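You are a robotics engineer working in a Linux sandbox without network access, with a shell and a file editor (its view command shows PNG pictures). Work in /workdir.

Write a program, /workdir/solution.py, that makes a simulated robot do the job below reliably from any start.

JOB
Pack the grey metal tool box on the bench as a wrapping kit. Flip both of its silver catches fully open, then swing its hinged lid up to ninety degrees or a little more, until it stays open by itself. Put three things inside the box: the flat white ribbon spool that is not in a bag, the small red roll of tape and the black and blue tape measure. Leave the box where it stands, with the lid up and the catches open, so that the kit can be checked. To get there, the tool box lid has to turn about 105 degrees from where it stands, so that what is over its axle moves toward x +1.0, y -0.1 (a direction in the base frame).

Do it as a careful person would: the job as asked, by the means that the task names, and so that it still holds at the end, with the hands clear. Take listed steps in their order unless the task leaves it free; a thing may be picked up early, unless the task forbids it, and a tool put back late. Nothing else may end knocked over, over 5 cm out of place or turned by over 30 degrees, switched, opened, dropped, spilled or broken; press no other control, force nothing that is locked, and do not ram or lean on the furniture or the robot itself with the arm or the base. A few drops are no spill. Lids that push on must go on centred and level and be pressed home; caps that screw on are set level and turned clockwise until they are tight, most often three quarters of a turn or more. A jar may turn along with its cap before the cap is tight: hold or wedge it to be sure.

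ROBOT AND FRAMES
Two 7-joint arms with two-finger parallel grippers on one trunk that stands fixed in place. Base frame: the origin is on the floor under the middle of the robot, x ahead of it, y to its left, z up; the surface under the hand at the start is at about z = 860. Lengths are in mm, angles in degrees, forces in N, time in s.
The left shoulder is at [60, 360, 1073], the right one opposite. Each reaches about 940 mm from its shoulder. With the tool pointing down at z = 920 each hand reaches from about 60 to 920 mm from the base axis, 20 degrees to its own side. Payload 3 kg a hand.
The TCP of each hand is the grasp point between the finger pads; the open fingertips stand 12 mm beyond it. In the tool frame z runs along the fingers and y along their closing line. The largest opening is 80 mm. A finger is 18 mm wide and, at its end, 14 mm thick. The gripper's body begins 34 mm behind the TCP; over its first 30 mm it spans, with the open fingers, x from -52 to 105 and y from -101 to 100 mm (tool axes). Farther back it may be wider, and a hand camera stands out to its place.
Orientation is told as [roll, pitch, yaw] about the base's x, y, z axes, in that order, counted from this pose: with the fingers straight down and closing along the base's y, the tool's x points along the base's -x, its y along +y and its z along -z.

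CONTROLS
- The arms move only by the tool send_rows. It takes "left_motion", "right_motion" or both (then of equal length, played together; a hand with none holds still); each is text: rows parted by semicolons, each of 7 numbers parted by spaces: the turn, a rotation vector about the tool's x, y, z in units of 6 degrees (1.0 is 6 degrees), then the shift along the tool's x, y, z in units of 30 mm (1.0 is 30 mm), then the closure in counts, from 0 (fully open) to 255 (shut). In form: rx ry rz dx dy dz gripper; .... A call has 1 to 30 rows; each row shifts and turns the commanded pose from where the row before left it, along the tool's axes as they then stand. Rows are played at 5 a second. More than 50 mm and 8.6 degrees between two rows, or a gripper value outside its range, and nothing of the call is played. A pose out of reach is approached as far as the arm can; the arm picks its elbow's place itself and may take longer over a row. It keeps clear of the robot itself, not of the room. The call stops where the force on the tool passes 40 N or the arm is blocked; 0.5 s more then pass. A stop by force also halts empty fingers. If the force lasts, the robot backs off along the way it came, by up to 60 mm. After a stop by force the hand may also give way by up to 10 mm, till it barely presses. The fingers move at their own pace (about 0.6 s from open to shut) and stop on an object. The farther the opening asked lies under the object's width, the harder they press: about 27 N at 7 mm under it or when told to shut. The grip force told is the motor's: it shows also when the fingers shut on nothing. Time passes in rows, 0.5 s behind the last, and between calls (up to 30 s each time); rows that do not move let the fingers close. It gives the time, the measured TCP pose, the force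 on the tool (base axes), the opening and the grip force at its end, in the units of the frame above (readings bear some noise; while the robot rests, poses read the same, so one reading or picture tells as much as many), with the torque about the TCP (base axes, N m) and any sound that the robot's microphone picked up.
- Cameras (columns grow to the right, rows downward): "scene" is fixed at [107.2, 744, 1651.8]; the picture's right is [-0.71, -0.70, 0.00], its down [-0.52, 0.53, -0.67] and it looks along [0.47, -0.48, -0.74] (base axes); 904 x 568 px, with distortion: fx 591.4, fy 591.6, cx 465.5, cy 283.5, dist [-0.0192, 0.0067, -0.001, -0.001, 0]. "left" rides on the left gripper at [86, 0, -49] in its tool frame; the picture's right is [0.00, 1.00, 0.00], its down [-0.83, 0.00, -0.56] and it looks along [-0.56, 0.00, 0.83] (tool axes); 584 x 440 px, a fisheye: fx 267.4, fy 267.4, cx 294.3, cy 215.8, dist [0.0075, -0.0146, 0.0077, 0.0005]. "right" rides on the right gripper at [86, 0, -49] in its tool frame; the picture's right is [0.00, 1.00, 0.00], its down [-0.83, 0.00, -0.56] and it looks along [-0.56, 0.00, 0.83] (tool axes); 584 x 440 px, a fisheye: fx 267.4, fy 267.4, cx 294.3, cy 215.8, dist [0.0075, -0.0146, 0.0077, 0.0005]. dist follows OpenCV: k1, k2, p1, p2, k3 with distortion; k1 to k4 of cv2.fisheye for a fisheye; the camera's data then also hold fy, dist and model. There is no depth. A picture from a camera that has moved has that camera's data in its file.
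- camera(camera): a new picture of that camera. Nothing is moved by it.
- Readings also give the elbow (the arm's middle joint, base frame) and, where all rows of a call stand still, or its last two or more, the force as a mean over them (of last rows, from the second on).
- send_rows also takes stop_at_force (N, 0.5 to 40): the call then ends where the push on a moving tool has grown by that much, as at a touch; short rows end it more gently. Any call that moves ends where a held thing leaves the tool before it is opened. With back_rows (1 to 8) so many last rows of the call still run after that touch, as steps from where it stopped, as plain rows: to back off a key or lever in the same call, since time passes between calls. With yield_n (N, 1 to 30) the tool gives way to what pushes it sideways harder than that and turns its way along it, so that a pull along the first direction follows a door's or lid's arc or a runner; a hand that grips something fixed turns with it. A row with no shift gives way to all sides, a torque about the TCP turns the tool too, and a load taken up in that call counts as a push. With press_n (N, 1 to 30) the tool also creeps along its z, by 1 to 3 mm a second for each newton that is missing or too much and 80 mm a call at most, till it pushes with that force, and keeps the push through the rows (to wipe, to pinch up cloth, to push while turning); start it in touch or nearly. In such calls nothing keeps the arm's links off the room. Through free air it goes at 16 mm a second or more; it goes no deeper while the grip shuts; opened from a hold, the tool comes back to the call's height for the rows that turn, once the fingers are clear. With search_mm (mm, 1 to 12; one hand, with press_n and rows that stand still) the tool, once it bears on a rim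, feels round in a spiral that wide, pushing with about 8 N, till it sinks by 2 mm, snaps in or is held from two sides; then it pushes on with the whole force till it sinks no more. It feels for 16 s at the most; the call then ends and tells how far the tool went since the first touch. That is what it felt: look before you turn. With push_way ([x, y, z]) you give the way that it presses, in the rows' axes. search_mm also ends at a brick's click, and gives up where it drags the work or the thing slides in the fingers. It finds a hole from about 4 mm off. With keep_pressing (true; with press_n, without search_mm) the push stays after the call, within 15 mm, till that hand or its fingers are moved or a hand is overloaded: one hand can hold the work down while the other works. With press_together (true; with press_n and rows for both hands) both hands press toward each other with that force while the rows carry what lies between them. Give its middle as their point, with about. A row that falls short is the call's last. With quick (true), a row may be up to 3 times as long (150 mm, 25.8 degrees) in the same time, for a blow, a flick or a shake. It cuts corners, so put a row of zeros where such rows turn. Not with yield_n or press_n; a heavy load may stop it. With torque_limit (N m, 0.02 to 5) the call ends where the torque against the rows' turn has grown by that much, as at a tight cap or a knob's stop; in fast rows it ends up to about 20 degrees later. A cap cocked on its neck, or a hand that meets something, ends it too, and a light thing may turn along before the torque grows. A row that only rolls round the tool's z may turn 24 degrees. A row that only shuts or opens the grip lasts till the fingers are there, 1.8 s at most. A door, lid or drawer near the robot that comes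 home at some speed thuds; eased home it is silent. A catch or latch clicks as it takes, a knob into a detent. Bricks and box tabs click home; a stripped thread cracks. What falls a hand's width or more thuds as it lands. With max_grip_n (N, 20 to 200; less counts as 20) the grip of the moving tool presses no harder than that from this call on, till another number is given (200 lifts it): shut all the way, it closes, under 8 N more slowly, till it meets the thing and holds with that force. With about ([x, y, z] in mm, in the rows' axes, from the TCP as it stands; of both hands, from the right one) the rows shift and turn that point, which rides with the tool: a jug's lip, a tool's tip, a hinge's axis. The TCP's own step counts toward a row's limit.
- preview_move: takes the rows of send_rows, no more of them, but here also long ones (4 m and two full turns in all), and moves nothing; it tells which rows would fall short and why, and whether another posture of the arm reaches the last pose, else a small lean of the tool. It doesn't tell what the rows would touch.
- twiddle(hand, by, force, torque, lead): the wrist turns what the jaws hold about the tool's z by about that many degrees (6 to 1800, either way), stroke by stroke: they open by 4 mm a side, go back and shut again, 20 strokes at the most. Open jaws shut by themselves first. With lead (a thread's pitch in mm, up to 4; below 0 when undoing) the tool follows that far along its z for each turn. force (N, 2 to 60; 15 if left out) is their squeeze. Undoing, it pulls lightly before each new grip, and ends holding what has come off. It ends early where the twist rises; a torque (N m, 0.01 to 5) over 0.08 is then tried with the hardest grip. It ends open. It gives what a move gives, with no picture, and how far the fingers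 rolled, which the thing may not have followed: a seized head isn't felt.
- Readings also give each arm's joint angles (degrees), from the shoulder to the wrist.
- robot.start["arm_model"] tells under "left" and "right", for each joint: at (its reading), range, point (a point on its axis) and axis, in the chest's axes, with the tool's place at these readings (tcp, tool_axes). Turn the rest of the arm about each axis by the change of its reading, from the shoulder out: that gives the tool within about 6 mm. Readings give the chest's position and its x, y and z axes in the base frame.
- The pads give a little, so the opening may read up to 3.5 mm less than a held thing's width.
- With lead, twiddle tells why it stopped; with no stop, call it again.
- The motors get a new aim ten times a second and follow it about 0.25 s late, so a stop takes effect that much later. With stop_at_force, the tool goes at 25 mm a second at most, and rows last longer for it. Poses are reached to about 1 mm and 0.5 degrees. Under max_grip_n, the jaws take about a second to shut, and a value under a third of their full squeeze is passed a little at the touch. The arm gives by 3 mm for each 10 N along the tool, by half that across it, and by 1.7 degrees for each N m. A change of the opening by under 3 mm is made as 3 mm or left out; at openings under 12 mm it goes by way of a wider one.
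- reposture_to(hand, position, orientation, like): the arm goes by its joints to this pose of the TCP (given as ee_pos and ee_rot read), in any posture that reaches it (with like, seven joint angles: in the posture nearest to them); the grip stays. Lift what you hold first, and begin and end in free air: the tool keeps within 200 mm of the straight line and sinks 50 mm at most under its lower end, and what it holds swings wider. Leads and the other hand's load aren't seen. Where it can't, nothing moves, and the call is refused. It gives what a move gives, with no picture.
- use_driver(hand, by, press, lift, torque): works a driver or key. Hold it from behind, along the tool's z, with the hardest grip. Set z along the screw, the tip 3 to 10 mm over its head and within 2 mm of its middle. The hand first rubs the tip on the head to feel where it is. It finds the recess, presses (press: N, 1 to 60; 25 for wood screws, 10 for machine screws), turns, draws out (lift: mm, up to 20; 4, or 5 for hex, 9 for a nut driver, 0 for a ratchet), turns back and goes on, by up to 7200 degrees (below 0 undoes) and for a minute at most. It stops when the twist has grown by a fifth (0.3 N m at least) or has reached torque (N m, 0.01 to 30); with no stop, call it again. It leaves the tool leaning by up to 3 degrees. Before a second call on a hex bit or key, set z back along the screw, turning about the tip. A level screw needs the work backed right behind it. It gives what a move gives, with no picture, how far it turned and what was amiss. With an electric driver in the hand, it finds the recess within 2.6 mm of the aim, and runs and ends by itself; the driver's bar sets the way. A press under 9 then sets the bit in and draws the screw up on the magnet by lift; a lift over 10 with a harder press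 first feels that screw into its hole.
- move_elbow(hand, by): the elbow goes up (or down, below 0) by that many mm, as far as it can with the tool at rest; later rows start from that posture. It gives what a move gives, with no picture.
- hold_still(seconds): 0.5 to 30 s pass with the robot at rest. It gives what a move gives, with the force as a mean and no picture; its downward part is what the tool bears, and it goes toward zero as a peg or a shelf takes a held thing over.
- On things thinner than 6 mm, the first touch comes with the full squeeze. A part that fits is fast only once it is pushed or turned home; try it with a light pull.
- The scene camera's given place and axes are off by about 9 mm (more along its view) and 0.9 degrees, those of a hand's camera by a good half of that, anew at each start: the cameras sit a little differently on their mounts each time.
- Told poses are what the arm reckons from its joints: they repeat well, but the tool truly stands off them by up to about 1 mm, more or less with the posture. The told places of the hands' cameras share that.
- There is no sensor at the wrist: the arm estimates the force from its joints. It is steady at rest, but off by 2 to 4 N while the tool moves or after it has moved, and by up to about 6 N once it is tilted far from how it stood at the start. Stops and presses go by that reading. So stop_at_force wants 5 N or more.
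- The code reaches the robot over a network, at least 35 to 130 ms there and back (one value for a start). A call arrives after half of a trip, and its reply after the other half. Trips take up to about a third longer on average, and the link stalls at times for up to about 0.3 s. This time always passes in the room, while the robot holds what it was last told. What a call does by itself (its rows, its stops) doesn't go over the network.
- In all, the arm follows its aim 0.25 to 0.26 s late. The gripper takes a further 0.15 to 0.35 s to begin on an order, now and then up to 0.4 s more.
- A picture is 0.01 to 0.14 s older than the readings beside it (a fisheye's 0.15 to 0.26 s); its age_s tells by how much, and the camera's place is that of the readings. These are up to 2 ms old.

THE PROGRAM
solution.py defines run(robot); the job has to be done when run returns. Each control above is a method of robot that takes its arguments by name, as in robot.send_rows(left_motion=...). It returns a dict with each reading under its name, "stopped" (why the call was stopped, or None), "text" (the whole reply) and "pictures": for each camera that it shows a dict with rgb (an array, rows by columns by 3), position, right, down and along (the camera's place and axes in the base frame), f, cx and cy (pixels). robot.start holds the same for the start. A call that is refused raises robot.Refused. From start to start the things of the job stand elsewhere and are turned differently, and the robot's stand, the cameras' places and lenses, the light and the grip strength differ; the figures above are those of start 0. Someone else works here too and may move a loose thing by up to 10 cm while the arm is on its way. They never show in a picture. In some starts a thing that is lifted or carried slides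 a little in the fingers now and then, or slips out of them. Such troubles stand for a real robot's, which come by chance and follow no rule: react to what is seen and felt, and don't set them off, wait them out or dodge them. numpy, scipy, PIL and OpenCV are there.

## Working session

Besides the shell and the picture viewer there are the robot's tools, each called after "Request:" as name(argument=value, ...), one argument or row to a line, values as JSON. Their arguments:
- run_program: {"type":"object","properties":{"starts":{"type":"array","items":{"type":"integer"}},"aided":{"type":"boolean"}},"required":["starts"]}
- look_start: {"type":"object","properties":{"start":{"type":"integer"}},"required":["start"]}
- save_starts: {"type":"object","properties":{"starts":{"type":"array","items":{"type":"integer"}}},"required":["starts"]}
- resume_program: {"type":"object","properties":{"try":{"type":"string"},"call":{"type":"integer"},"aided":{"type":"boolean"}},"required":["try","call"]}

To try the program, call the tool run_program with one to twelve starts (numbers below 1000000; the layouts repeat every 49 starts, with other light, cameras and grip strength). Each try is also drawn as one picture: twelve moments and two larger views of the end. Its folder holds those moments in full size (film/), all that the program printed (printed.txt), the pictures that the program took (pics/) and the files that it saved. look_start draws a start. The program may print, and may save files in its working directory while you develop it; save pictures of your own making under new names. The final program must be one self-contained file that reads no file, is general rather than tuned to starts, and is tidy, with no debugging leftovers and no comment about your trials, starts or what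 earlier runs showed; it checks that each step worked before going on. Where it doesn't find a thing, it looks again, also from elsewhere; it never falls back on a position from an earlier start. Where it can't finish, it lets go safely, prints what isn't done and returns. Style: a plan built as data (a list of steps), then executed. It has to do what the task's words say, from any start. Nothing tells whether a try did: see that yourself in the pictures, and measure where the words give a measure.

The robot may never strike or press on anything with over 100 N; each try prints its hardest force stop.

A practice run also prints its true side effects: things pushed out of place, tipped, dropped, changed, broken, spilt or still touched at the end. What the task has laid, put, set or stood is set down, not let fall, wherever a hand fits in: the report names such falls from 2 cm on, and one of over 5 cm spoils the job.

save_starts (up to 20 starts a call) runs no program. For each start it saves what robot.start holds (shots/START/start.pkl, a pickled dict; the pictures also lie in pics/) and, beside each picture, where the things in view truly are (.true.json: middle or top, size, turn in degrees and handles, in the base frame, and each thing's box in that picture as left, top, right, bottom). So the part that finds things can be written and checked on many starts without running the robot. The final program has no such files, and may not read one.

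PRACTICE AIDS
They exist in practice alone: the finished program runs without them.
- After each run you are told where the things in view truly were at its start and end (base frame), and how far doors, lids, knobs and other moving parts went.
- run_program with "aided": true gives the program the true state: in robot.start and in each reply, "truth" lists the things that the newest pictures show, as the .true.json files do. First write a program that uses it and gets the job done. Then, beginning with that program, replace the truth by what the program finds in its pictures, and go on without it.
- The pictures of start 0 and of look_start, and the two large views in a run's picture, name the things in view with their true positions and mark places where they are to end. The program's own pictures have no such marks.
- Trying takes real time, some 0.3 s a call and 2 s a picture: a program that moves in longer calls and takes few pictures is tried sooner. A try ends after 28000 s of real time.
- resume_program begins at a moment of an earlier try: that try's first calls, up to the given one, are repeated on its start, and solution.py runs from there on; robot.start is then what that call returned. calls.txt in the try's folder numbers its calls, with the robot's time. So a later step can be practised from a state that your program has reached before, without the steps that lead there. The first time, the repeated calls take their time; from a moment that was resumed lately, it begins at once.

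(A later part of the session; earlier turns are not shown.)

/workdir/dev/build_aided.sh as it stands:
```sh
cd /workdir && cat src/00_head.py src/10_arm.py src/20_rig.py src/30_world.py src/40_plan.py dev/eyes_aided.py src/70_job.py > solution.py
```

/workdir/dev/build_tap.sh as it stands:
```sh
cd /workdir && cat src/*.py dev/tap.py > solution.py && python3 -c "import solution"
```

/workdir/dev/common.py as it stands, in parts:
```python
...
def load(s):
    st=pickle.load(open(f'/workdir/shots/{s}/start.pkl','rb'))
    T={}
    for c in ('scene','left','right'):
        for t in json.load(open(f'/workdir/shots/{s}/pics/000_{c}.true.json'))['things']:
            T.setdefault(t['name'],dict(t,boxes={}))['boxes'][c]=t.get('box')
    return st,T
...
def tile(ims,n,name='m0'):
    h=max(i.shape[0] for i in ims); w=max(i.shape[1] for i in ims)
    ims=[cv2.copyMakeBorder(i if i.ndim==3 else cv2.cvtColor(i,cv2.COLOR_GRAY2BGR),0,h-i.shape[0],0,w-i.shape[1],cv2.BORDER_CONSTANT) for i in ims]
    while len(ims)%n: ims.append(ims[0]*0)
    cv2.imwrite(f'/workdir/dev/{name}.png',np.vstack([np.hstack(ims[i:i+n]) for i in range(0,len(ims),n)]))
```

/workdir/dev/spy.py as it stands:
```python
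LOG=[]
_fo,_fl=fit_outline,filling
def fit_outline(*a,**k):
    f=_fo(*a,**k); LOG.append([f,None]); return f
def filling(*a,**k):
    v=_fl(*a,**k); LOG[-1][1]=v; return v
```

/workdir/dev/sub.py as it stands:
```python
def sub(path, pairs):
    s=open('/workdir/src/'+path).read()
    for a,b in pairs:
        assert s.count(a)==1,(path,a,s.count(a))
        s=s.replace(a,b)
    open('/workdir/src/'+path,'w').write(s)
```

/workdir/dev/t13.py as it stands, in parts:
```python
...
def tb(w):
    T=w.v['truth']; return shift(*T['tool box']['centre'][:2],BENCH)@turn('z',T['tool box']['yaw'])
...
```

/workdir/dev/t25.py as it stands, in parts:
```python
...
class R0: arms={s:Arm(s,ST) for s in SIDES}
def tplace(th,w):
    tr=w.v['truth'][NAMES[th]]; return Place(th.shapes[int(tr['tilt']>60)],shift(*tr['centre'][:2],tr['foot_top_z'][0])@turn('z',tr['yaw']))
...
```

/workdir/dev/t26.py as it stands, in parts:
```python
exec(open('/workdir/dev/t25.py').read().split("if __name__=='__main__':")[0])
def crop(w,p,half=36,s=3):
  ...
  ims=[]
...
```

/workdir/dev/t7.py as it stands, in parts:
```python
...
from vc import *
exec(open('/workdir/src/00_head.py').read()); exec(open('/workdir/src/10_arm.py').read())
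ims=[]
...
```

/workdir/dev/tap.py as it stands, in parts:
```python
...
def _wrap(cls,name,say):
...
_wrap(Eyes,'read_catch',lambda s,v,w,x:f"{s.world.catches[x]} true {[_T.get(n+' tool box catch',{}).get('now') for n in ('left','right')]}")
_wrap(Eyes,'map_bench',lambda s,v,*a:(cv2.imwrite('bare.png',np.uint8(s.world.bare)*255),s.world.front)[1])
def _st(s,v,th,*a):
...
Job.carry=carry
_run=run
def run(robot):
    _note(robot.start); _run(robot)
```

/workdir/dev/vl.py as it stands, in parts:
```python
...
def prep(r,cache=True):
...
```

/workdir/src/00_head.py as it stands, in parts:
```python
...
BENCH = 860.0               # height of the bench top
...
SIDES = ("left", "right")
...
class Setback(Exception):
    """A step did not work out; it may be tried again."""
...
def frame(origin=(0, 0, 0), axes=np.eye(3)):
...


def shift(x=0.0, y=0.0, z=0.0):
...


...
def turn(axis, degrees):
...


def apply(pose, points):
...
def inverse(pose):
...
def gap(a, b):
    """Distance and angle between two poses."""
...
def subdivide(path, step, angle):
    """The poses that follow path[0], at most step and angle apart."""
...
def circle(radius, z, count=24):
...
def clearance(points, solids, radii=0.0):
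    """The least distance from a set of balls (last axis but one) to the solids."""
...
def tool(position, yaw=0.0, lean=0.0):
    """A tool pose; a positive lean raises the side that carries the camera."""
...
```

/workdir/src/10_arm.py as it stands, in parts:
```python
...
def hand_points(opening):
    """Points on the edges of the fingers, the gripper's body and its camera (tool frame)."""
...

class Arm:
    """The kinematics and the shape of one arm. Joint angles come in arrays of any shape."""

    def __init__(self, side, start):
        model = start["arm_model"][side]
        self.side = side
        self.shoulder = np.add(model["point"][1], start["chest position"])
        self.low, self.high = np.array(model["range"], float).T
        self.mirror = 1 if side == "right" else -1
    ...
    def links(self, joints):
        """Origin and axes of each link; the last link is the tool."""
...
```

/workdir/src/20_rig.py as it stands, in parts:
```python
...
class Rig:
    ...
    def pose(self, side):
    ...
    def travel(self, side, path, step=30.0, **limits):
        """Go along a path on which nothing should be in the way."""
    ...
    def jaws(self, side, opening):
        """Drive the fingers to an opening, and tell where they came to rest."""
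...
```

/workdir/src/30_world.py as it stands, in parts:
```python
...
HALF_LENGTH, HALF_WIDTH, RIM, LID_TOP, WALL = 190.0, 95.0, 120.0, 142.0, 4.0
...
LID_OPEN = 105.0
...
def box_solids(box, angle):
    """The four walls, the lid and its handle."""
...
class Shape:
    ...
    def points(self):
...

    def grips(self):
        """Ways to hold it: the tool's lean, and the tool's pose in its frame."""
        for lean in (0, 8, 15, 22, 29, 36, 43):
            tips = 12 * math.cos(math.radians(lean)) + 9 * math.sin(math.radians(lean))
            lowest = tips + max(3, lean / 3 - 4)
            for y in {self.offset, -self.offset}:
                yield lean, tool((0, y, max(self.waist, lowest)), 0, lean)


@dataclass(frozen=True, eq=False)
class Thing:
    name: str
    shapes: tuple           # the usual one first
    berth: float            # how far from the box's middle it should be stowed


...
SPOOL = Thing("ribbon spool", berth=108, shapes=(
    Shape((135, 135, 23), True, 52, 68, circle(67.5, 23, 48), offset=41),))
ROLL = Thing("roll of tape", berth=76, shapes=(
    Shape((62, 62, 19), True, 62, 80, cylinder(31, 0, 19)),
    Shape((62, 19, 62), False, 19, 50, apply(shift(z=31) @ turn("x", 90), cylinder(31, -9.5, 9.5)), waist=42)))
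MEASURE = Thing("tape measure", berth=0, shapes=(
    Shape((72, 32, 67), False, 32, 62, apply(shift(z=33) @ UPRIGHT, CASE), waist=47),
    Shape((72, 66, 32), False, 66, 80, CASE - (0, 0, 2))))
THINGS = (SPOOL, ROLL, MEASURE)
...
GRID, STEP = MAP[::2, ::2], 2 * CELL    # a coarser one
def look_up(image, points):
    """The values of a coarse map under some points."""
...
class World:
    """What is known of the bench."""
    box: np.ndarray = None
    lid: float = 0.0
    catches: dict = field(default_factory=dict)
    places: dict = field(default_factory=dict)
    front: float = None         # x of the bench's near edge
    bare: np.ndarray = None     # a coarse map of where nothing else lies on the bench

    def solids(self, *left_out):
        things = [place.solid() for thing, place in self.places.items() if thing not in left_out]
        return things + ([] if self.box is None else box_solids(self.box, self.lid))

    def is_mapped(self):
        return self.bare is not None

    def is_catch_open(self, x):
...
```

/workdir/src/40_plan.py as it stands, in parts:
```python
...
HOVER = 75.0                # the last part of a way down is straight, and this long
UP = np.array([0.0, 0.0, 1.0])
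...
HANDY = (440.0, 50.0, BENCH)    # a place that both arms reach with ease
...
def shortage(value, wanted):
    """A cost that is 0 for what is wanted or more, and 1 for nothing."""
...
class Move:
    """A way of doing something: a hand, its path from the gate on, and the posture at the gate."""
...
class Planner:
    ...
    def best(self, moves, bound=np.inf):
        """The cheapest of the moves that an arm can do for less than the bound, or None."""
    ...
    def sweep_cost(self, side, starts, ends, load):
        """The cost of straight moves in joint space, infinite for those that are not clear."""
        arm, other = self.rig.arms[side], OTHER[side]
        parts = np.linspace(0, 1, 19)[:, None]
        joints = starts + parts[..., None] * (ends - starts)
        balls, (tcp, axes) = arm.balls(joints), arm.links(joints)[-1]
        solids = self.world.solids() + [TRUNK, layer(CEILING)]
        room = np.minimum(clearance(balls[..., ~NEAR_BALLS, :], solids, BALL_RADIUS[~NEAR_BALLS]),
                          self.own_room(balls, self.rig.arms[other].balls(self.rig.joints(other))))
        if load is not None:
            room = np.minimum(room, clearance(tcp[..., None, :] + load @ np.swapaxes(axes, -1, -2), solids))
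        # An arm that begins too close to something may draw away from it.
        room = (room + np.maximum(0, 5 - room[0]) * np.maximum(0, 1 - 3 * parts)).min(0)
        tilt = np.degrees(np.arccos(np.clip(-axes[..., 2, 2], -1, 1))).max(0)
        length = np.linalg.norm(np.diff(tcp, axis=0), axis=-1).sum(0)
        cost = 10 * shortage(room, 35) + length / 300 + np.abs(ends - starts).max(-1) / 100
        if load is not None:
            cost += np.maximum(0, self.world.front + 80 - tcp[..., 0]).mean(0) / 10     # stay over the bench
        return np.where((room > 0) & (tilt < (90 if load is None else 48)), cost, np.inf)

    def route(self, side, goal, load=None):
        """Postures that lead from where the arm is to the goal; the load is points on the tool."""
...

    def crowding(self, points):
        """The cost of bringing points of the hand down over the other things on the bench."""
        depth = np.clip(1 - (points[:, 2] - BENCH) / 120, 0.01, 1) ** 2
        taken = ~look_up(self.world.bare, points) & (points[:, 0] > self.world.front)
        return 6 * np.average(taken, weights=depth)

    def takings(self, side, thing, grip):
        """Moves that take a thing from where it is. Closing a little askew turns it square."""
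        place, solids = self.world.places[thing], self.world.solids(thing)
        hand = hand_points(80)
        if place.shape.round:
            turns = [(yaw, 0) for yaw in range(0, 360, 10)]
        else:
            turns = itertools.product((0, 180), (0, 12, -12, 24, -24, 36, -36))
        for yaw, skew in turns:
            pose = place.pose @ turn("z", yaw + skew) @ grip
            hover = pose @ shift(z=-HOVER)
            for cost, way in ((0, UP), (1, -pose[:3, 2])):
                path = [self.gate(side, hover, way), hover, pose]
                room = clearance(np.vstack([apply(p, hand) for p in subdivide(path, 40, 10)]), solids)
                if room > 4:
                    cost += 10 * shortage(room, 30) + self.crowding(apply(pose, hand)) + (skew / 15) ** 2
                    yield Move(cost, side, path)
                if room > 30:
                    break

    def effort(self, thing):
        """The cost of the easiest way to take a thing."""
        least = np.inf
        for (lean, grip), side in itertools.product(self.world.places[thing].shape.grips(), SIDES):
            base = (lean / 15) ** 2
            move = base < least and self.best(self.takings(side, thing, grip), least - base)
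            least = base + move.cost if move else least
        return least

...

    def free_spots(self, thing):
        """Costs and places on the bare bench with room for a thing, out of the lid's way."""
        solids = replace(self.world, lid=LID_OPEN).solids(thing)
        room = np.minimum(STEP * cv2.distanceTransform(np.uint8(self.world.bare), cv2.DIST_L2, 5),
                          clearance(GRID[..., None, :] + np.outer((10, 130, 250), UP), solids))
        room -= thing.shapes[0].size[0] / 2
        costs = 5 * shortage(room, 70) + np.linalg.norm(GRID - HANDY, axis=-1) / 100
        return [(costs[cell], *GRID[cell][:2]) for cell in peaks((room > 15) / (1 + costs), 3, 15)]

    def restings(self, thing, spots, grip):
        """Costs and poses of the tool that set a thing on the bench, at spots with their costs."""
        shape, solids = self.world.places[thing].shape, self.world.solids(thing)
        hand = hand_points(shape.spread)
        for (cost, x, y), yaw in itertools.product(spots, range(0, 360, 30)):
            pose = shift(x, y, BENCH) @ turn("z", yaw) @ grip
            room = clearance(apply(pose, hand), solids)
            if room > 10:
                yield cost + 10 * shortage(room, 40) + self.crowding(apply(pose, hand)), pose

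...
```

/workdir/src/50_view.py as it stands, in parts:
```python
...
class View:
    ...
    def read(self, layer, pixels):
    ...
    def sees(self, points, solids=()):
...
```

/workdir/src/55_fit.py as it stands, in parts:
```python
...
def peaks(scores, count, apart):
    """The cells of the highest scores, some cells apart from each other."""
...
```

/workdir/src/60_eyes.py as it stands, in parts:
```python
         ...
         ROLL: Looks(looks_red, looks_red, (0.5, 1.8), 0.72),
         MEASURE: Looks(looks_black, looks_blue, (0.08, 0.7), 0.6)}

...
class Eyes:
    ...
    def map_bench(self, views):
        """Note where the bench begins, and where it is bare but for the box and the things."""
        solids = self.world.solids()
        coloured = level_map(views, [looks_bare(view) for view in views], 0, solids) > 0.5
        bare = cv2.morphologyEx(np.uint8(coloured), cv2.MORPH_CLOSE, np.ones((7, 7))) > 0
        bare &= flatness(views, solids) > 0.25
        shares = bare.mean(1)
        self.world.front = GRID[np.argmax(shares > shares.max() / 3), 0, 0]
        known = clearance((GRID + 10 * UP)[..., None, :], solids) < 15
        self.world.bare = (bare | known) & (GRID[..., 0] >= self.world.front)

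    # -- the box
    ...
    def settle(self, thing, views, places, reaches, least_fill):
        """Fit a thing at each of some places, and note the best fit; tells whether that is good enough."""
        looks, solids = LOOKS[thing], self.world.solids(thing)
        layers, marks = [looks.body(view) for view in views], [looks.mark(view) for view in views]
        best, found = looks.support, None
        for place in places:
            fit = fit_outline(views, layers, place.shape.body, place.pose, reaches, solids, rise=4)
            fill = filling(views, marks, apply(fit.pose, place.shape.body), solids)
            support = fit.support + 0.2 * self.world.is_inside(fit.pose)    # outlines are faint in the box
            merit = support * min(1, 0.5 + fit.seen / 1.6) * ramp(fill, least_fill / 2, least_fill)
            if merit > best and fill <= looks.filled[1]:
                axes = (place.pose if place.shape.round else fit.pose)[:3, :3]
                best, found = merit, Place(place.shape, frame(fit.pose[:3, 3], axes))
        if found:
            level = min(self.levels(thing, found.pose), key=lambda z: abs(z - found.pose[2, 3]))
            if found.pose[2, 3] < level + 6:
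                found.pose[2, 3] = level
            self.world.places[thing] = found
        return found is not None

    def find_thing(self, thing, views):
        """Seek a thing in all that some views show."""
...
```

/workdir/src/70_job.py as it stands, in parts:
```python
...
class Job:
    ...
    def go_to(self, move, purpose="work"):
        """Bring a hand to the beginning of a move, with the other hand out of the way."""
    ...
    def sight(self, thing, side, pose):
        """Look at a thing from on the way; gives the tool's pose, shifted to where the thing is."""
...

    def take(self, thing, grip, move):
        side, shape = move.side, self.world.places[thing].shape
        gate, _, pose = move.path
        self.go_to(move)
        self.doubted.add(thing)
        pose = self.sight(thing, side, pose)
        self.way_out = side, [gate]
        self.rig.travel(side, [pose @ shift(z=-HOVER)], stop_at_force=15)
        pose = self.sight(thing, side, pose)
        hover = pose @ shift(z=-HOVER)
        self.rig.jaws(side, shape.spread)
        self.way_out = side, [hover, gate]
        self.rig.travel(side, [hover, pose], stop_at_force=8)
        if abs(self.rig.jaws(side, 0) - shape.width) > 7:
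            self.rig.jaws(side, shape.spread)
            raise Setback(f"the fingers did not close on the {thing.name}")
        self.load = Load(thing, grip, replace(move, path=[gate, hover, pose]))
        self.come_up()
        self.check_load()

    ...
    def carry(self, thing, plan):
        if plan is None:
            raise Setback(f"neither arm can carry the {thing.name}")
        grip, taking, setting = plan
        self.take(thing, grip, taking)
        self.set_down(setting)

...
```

View /workdir/dev/m0.png

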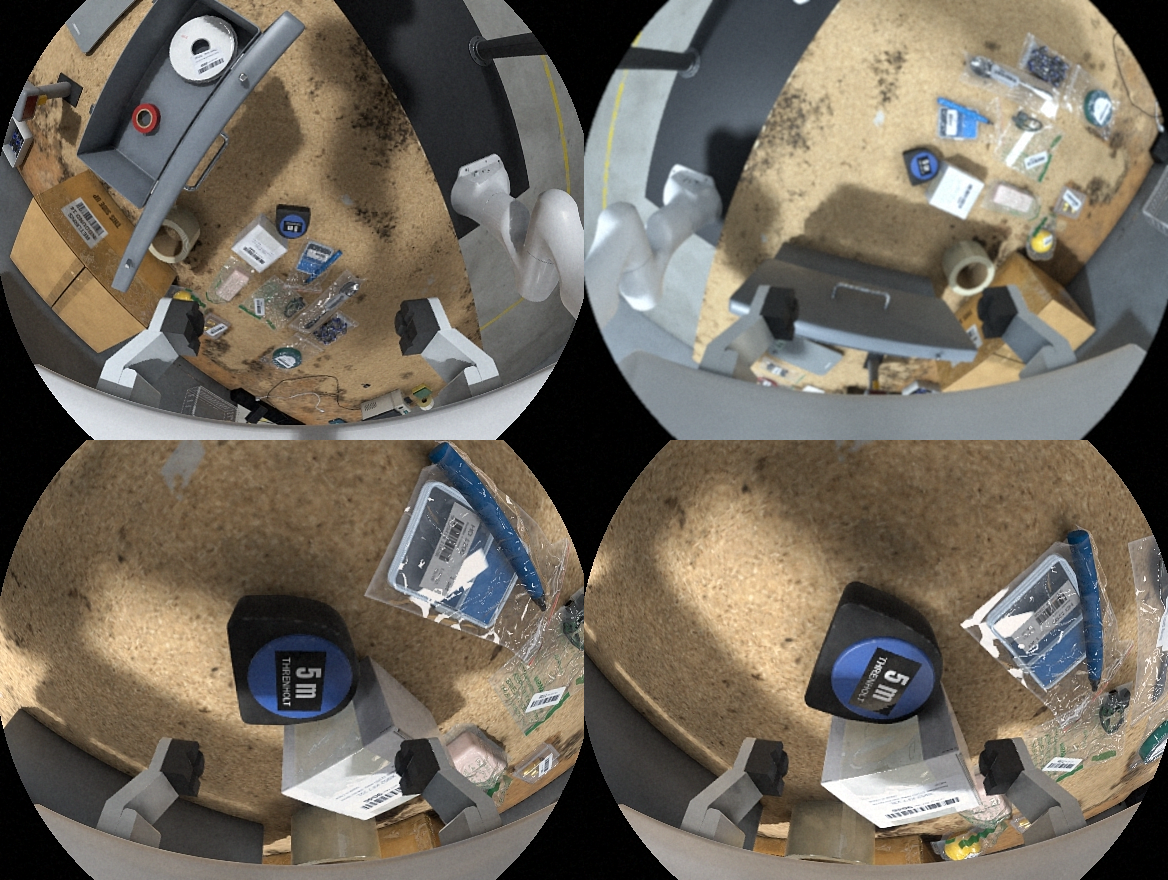

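```bash
cd /workdir && cut -c1-200 runs/012_start201/printed.txt | head -28; grep -n -i "time\|" runs/012_start201/calls.txt | sed -n '168,192p' | cut -c1-260; grep -l "left the tool" runs/*/printed.txt; grep -h "left the tool\|slipped" runs/01[01]*/printed.txt | cut -c1-160
```

```text
  v6 find_box [-0.4  0.7 -0.4] s0.59
  v8 find_box [-0.2  0.7 -0.4] s0.55
  v8 find_thing ribbon spool True [-1.6 -0.   0. ] sh0 s0.96
  v8 find_thing roll of tape True [-0.1  0.4  0. ] sh0 s0.99
  v8 find_thing tape measure True [ 807.8 -770.3    0. ] sh0 s0.77
  v8 map_bench 196.0
  v8 attempt == look over the bench True t=53
  v8 attempt == make room for the lid True t=53
  v9 box_is_in_place True [ 0.7  1.1 -0.2] s0.91
  v10 read_catch 85.0 true [80.0, 0.0]
  v10 attempt == open the first catch True t=84
  v11 box_is_in_place True [ 0.3  0.6 -0.1] s0.87
  v12 read_catch 75.0 true [80.0, 80.0]
  v12 attempt == open the second catch True t=105
  v13 box_is_in_place True [ 0.2  0.8 -0.3] s0.92
  v15 find_box [0.4 1.4 0.5] s0.87
  v15 read_lid 105 true 105.0
  v15 find_box [0.4 1.4 0.5] s0.87
  v15 read_lid 105 true 105.0
  v15 attempt == raise the lid True t=141
  carry ribbon spool left cost 0.5+0.2 to [428.  89. 875.] lean 0
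  v16 follow_thing ribbon spool True [-2.9 -0.5  0. ] sh0 s0.98
  v17 follow_thing ribbon spool True [-0.4  1.7  0. ] sh0 s0.86
  v17 play left stopped in row 7 (left hand): the force on the tool changed  dz 10.3
  v18 follow_thing ribbon spool True [-0.2  0.5  0. ] sh0 s1.00
  carry ribbon spool right cost 0.0+0.9 to [ 496.  -303.2  880.9] lean 15
  v19 follow_thing ribbon spool True [0.7 1.3 0. ] sh0 s1.00
  v20 follow_thing ribbon spool True [2.  0.9 0. ] sh0 s0.98
168:168 377.2 s camera
169:169 385.9 s send_rows
170:170 386.9 s hold_still
171:171 387.0 s camera
172:172 388.8 s send_rows
173:173 392.5 s send_rows
174:174 394.5 s send_rows
175:175 397.1 s send_rows
176:176 399.0 s reposture_to
177:177 402.2 s reposture_to
178:178 404.3 s send_rows
179:179 405.4 s hold_still
180:180 405.4 s camera
181:181 408.0 s reposture_to
182:182 410.2 s reposture_to
183:183 411.9 s reposture_to
184:184 414.7 s reposture_to
185:185 415.9 s hold_still
186:186 415.9 s camera
187:187 419.3 s reposture_to
188:188 421.5 s reposture_to
189:189 424.3 s reposture_to
190:190 426.4 s reposture_to
191:191 428.6 s reposture_to
192:192 429.6 s hold_still
runs/011_start103/printed.txt
runs/011_start112/printed.txt
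runs/011_start127/printed.txt
runs/012_start201/printed.txt
setback (pack the tape measure): the right arm was stopped on its way (stopped (right hand): the held thing left the tool; the commanded pose is now the measure
setback (pack the ribbon spool): the left hand fell short of its aim (stopped in row 8 (left hand): the held thing left the tool; the commanded pose is now the 
setback (pack the roll of tape): the right hand fell short of its aim (stopped in row 5 (right hand): the held thing left the tool; the commanded pose is now th
setback (make room for the lid): the tape measure has slipped out
setback (pack the ribbon spool): the left hand fell short of its aim (stopped in row 5 (left hand): the held thing left the tool; the commanded pose is now the 
```

```bash
cd /workdir && cat > dev/t34.py <<'EOF'
exec(open('/workdir/dev/t26.py').read().split("if __name__=='__main__':\n  ims")[0]); exec(open('/workdir/dev/spy.py').read())
import sys
ims=[]
for r in sys.argv[1:]:
    W=prep(r); E=Eyes(R0,World()); E.world.box=tb(W[0]); LOG.clear()
    E.find_thing(MEASURE,W[:9]); T=tplace(MEASURE,W[6]); out=[]; print(r,T.pose[:2,3])
    for f,fl in sorted(LOG,key=lambda l:-l[0].support):
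        if f.support<0.5 or any(gap(f.pose,q)[0]<60 for q in out): continue
        out.append(f.pose); print('      ',f.pose[:3,3].round(),round(f.support,2),round(float(fl),3),round(f.seen,1))
        p=f.pose[:3,3]+(0,0,30)
        ws=[w for w in W[:9] if w.sees(np.array([p],float))[0]]
        ws.sort(key=lambda w:np.linalg.norm(w.pose[:3,3]-p))
        row=[crop(w,p) for w in ws[:6]]
        while len(row)<6: row.append(row[0]*0)
        ims+=row
tile(ims[:24],6)
EOF
python3 dev/t34.py 012_start201
```

```text
012_start201 [0.39 0.4 ] 1.6 (array([-5. ,  3.9, -7.5]), array([ 0.43,  0.47, -0.46])) (array([-2.3, -0.8,  0.8]), array([ 0.05,  0.13, -0.12]))
012_start201 [228. 186.]
       [228. 186. 863.] 0.77 0.279 7.0
       [1036. -584.  859.] 0.76 0.086 1.2
       [1122.  610.  860.] 0.59 0.024 2.0
       [613. 433. 859.] 0.53 0.039 7.3
```

View /workdir/dev/m0.png

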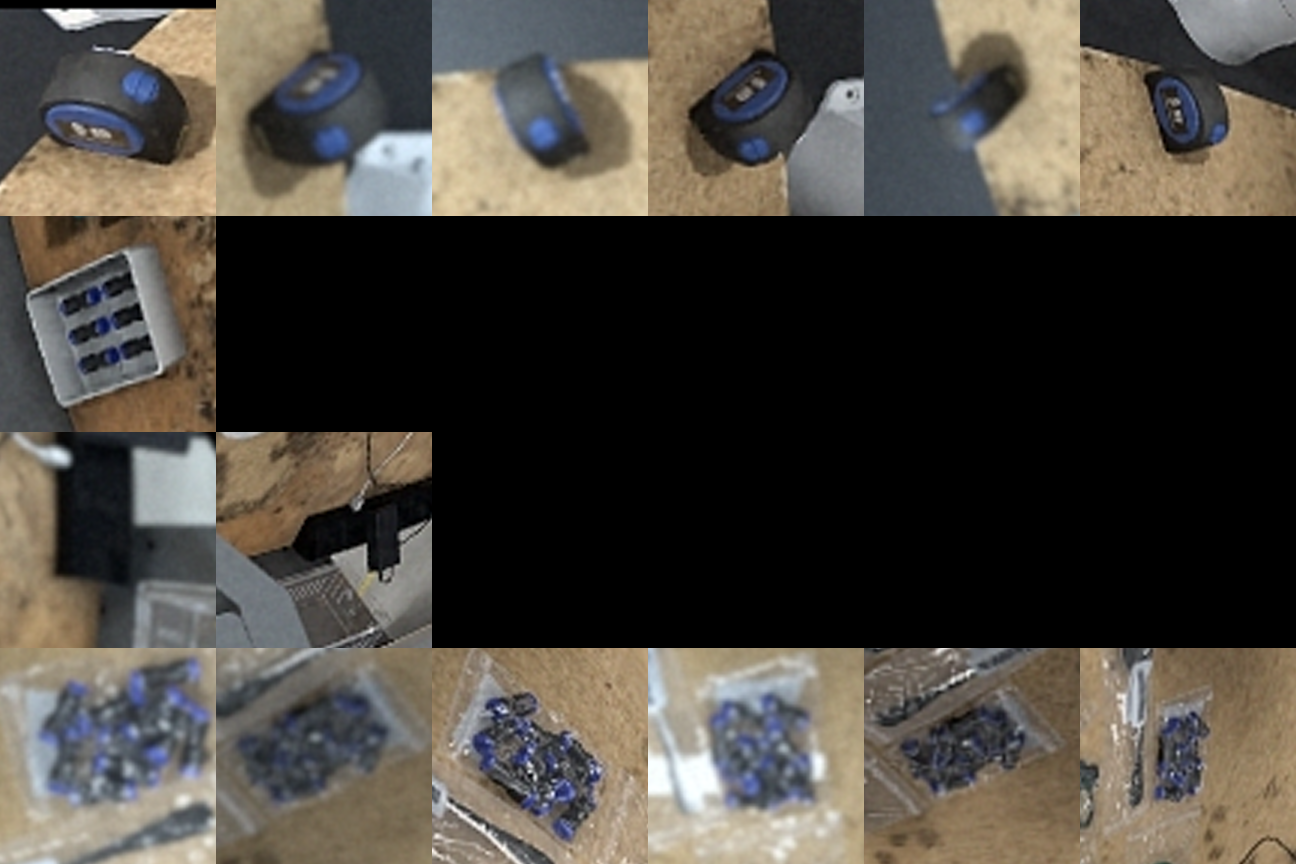

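```bash
cd /workdir && python3 - <<'EOF'
exec(open('/workdir/dev/sub.py').read())
sub('30_world.py',[
("    bare: np.ndarray = None     # a coarse map of where nothing else lies on the bench\n",
 "    room: np.ndarray = None     # a coarse map of the distance to the bench's edge and to its other things\n"),
("return self.bare is not None","return self.room is not None"),
('''    def grips(self):
        """Ways to hold it: the tool's lean, and the tool's pose in its frame."""
        for lean in (0, 8, 15, 22, 29, 36, 43):
            tips = 12 * math.cos(math.radians(lean)) + 9 * math.sin(math.radians(lean))
            lowest = tips + max(3, lean / 3 - 4)
            for y in {self.offset, -self.offset}:
                yield lean, tool((0, y, max(self.waist, lowest)), 0, lean)
''','''    def grips(self):
        """Ways to hold it: the tool's lean, and the tool's pose in its frame."""
        for lean in (0, 8, 15, 22, 29, 36, 43):
            lowest = tip_depth(lean) + max(3, lean / 3 - 4)
            for y in {self.offset, -self.offset}:
                yield lean, tool((0, y, max(self.waist, lowest)), 0, lean)

    def turns(self):
        """Yaws at which the fingers can take it, each with its skew; closing askew turns it square."""
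        if self.round:
            return [(yaw, 0) for yaw in range(0, 360, 10)]
        return [(yaw + skew, skew) for yaw in (0, 180) for skew in range(-36, 37, 12)
                if self.width + 18 * math.sin(math.radians(abs(skew)))
                < (self.spread - 6) * math.cos(math.radians(skew))]
'''),
])
sub('10_arm.py',[('''class Arm:''','''def tip_depth(lean):
    """How far the fingertips of a leaning tool reach below its TCP."""
    return 12 * math.cos(math.radians(lean)) + 9 * math.sin(math.radians(lean))


class Arm:''')])
s=open('src/40_plan.py').read()
i=s.index("    def crowding(self"); j=s.index("    def effort(self")
s=s[:i]+'''    def crowding(self, points):
        """The cost of bringing points of the hand down over the other things on the bench."""
        depth = np.clip(1 - (points[:, 2] - BENCH) / 120, 0.05, 1) ** 3
        taken = (look_up(self.world.room, points) == 0) & (points[:, 0] > self.world.front)
        return 6 * np.average(taken, weights=depth)

    def approaches(self, side, pose, hand, solids, cost):
        """Moves down to a pose that keep the hand's points clear: from above, or else along the tool."""
        hover = pose @ shift(z=-HOVER)
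        for extra, way in ((0, UP), (1, -pose[:3, 2])):
            path = [self.gate(side, hover, way), hover, pose]
            room = clearance(np.vstack([apply(p, hand) for p in subdivide(path, 40, 10)]), solids)
            if room > 4:
                yield Move(cost + extra + 10 * shortage(room, 30) + self.crowding(apply(pose, hand)), side, path)
            if room > 30:
                break

    def takings(self, side, thing, grip):
        """Moves that take a thing from where it is."""
        place, solids, hand = self.world.places[thing], self.world.solids(thing), hand_points(80)
        for yaw, skew in place.shape.turns():
            yield from self.approaches(side, place.pose @ turn("z", yaw) @ grip, hand, solids, (skew / 15) ** 2)

'''+s[j:]
i=s.index("    def free_spots(self"); j=s.index("    def restings(self")
s=s[:i]+'''    def leeway(self, thing):
        """A coarse map of the room that a thing would have around it, also beside the raised lid."""
        solids = replace(self.world, lid=LID_OPEN).solids(thing) + box_solids(self.world.box, 0)
        room = clearance(GRID[..., None, :] + np.outer((10, RIM, 250), UP), solids)
        return np.minimum(room, self.world.room) - thing.shapes[0].size[0] / 2

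    def free_spots(self, thing):
        """Costs and places on the bare bench at which both arms get at a thing."""
        room = self.leeway(thing)
        costs = 5 * shortage(room, 70) + np.linalg.norm(GRID - HANDY, axis=-1) / 100
        return [(costs[cell], *GRID[cell][:2]) for cell in peaks((room > 15) / (1 + costs), 3, 15)]

    def way_clear(self, thing):
        """The shift over bare bench that gains a thing the most room, or None."""
        ways = np.arange(0, 121, 10)[:, None, None] * circle(1, 0)
        room = look_up(self.leeway(thing), self.world.places[thing].pose[:3, 3] + ways)
        passable = np.logical_and.accumulate(room >= min(room[0, 0], 0) - STEP) & (room > 5)
        gains = passable * (np.minimum(room, 70) - room[0, 0] - np.linalg.norm(ways, axis=-1) / 10)
        return ways.reshape(-1, 3)[gains.argmax()] if gains.max() > 10 else None

    def dragging(self, thing):
        """A move that sets the shut fingers on a thing and slides it into the clear, or None."""
        place, way, moves = self.world.places[thing], self.way_clear(thing), []
        if way is None:
            return None
        for side, yaw, lean in itertools.product(SIDES, range(0, 360, 20), (0, 15, 30, 43)):
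            pose = tool(place.pose[:3, 3] + (place.shape.size[2] + tip_depth(lean)) * UP, yaw, lean)
            for move in self.approaches(side, pose, hand_points(0), self.world.solids(thing), (lean / 25) ** 2):
                moves.append(replace(move, path=[*move.path, shift(*way) @ pose]))
        return self.best(moves)

'''+s[j:]
open('src/40_plan.py','w').write(s)
sub('40_plan.py',[
('''            cost += np.maximum(0, self.world.front + 80 - tcp[..., 0]).mean(0) / 10     # stay over the bench
''','''            cost += (np.maximum(0, self.world.front + 80 - tcp[..., 0]) / 10
                     + 5 * shortage(look_up(self.world.room, tcp), 200)).mean(0)
'''),
('''        if load is not None:
            cost += (''','''        if load is not None:    # what is carried should stay over the bare bench
            cost += ('''),
])
sub('60_eyes.py',[
('''        """Note where the bench begins, and where it is bare but for the box and the things."""''',
 '''        """Note where the bench begins, and how much of it is bare but for the box and the things."""'''),
('''        known = clearance((GRID + 10 * UP)[..., None, :], solids) < 15
        self.world.bare = (bare | known) & (GRID[..., 0] >= self.world.front)
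''','''        known = clearance(GRID[..., None, :] + np.outer((10, RIM), UP), solids) < 15
        bare = (bare | known) & (GRID[..., 0] >= self.world.front)
        self.world.room = STEP * cv2.distanceTransform(np.uint8(bare), cv2.DIST_L2, 5)
'''),
('''        best, found = looks.support, None
''','''        best, found = 0.0, None
'''),
('''            if merit > best and fill <= looks.filled[1]:
''','''            rank = merit * fit.seen ** 0.15     # more views leave less to chance
            if merit > looks.support and fill <= looks.filled[1] and rank > best:
'''),
("best, found = merit, Place","best, found = rank, Place"),
("(0.08, 0.7), 0.6","(0.09, 0.7), 0.6"),
])
sub('70_job.py',[
('''    def take(self, thing, grip, move):
        side, shape = move.side, self.world.places[thing].shape
        gate, _, pose = move.path
        self.go_to(move)
        self.doubted.add(thing)
        pose = self.sight(thing, side, pose)
        self.way_out = side, [gate]
        self.rig.travel(side, [pose @ shift(z=-HOVER)], stop_at_force=15)
        pose = self.sight(thing, side, pose)
        hover = pose @ shift(z=-HOVER)
        self.rig.jaws(side, shape.spread)
        self.way_out = side, [hover, gate]
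        self.rig.travel(side, [hover, pose], stop_at_force=8)
''','''    def draw_near(self, thing, move):
        """Bring the hand close over a thing; gives the gate, the hover and the pose at the thing as it is seen."""
        side, (gate, _, pose, *_) = move.side, move.path
        self.go_to(move)
        self.doubted.add(thing)
        pose = self.sight(thing, side, pose)
        self.way_out = side, [gate]
        self.rig.travel(side, [pose @ shift(z=-HOVER)], stop_at_force=15)
        pose = self.sight(thing, side, pose)
        hover = pose @ shift(z=-HOVER)
        self.way_out = side, [hover, gate]
        return gate, hover, pose

    def drag_clear(self, thing):
        """Slide a thing away from whatever hems it in, if there is bare bench to slide it to."""
        self.doubted.add(thing)
        move = self.planner.dragging(thing)
        if move:
            side, way = move.side, move.path[-1] @ inverse(move.path[-2])
            gate, hover, pose = self.draw_near(thing, move)
            self.rig.jaws(side, 0)
            self.rig.move(side, [hover, shift(z=-12) @ pose], stop_at_force=7)
            if self.rig.pose(side)[2, 3] < pose[2, 3] + 8:
                pressed = shift(z=-3) @ self.rig.pose(side)
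                self.rig.move(side, [pressed, way @ pressed], step=10)
                self.world.places[thing].pose = way @ self.world.places[thing].pose
                self.way_out = side, [self.rig.pose(side) @ shift(z=-HOVER), gate]

    def take(self, thing, grip, move):
        side, shape = move.side, self.world.places[thing].shape
        gate, hover, pose = self.draw_near(thing, move)
        self.rig.jaws(side, shape.spread)
        if not self.rig.move(side, [hover, pose], stop_at_force=8):
            self.planner.failures.append(move)
            self.drag_clear(thing)
            raise Setback(f"the hand met something beside the {thing.name}")
'''),
('''        if plan is None:
            raise Setback(f"neither arm can carry''','''        if plan is None:
            self.drag_clear(thing)
            raise Setback(f"neither arm can carry'''),
])
s=open('dev/tap.py').read()
s=s.replace("np.uint8(s.world.bare)*255","np.uint8(np.minimum(s.world.room*2+60*(s.world.room>0),255))")
s=s.replace('''_run=run
''','''_wrap(Planner,'way_clear',lambda s,v,*a:f'{v}')
_cl=Job.check_load
def check_load(self):
    side=self.load and self.load.taking.side
    try: _cl(self)
    except Setback:
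        print('  slip at',self.rig.pose(side)[:3,3]); raise
Job.check_load=check_load
_run=run
''')
open('dev/tap.py','w').write(s)
EOF
sh dev/build_tap.sh
cat > dev/t35.py <<'EOF'
exec(open('/workdir/dev/t25.py').read().split("if __name__=='__main__':")[0])
class RR(R0):
    q={}
    @classmethod
    def joints(c,s): return c.q[s]
ims=[]
for r in RUNS+['012_start201']:
    W=prep(r); E=Eyes(R0,World()); E.world.box=tb(W[0])
    for th in THINGS: E.world.places[th]=tplace(th,W[0])
    E.map_bench(W[:9]); P=Planner(RR,E.world); E.world.lid=105; RR.q=dict(P.parked)
    im=cv2.cvtColor(np.uint8(np.minimum(E.world.room+100*(E.world.room>0),255)),cv2.COLOR_GRAY2BGR)
    px=lambda p:(int((p[1]+900)/4),int((p[0]-100)/4))
    cv2.polylines(im,[np.array([px(p) for p in apply(E.world.box,[(-190,-95,0),(190,-95,0),(190,150,0),(-190,150,0)])])],True,(255,0,0))
    s=r
    for th in THINGS:
        t=time.time(); plan=P.carry(th,partial(P.stowings,th),9) or P.carry(th,partial(P.restings,th,P.free_spots(th)))
        if not plan: s+=' none'; continue
        g,a,b=plan; RR.q=dict(P.parked); RR.q[a.side]=a.joints; t1=time.time()
        hops=[a.joints]+P.route(a.side,b.joints,apply(inverse(g),E.world.places[th].shape.points()))
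        tcp=np.vstack([RR.arms[a.side].links(np.linspace(u,v,9))[-1][0] for u,v in zip(hops,hops[1:])])
        cv2.polylines(im,[np.array([px(p) for p in tcp])],False,{SPOOL:(0,160,0),ROLL:(0,0,255),MEASURE:(255,0,255)}[th])
        s+=f' {a.side} {a.cost:.1f}+{b.cost:.1f} h{len(hops)-1} {t1-t:.0f}s {time.time()-t1:.0f}s w{P.way_clear(th)}'
    print(s)
    if r=='012_start201':
        E.world.places[MEASURE]=tplace(MEASURE,W[40]); m=P.dragging(MEASURE); print(P.way_clear(MEASURE),m.side,m.cost,m.path[-1].round(2))
    ims.append(im[:230,60:400])
tile(ims[1:],4)
EOF
python3 dev/t35.py
```

```text
011_start103 left 0.0+0.2 h1 4s 1s wNone right 0.0+0.9 h2 1s 1s w[-19.32   5.18   0.  ] right 0.1+0.0 h2 0s 1s w[ 67.61 -18.12   0.  ]
011_start105 left 0.5+0.9 h2 1s 1s wNone right 0.1+1.1 h1 2s 0s wNone left 0.0+0.0 h1 0s 0s w[ -0. -70.   0.]
011_start111 left 1.0+0.7 h2 2s 1s wNone left 0.6+0.7 h2 2s 1s w[67.61 18.12  0.  ] right 0.0+0.0 h1 0s 0s w[80.  0.  0.]
011_start112 left 0.3+2.9 h2 2s 1s wNone right 0.8+1.3 h2 2s 1s w[60.  0.  0.] right 3.2+0.0 h1 1s 0s w[ 86.6 -50.    0. ]
011_start114 left 0.2+0.9 h1 1s 1s wNone left 0.1+0.8 h2 0s 0s w[ -0. -60.   0.] right 0.0+0.0 h1 0s 0s w[ 51.96 -30.     0.  ]
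011_start117 left 0.5+2.7 h2 1s 1s wNone left 0.0+1.6 h2 2s 1s w[70.  0.  0.] right 0.0+0.0 h1 0s 0s w[60.  0.  0.]
011_start125 left 0.5+1.4 h1 4s 1s wNone left 0.0+0.7 h1 3s 0s w[ 77.78 -77.78   0.  ] right 0.0+0.0 h2 0s 1s w[-56.57  56.57   0.  ]
011_start127 left 0.3+1.8 h2 2s 1s wNone left 0.9+2.4 h2 4s 1s w[70.  0.  0.] right 2.6+0.2 h2 2s 1s wNone
011_start132 left 0.4+2.4 h2 2s 1s wNone left 2.5+1.7 h2 3s 1s w[ 40.   -69.28   0.  ] right 0.0+2.8 h2 3s 0s w[63.64 63.64  0.  ]
011_start134 left 0.2+0.9 h2 1s 1s wNone right 0.2+1.1 h2 2s 0s wNone right 0.0+0.0 h2 0s 0s w[40.  0.  0.]
011_start139 left 0.3+1.7 h2 2s 1s wNone left 0.0+1.7 h2 4s 1s w[-20.71 -77.27   0.  ] right 3.2+0.0 h2 1s 0s w[-20.71  77.27   0.  ]
011_start142 left 0.2+0.9 h1 1s 1s wNone right 0.8+0.9 h1 3s 1s w[60.  0.  0.] left 15.2+1.4 h2 1s 1s w[ 0. 60.  0.]
012_start201 left 0.2+0.2 h1 4s 1s wNone right 0.0+0.9 h2 1s 1s w[-42.43 -42.43   0.  ] right 0.1+0.0 h2 0s 0s w[ 77.27 -20.71   0.  ]
[-67.61 -18.12   0.  ] left 0.23461865409478888 [[ -1.     0.     0.   449.39]
 [  0.     1.     0.    67.88]
 [  0.     0.    -1.   904.  ]
 [  0.     0.     0.     1.  ]]
```

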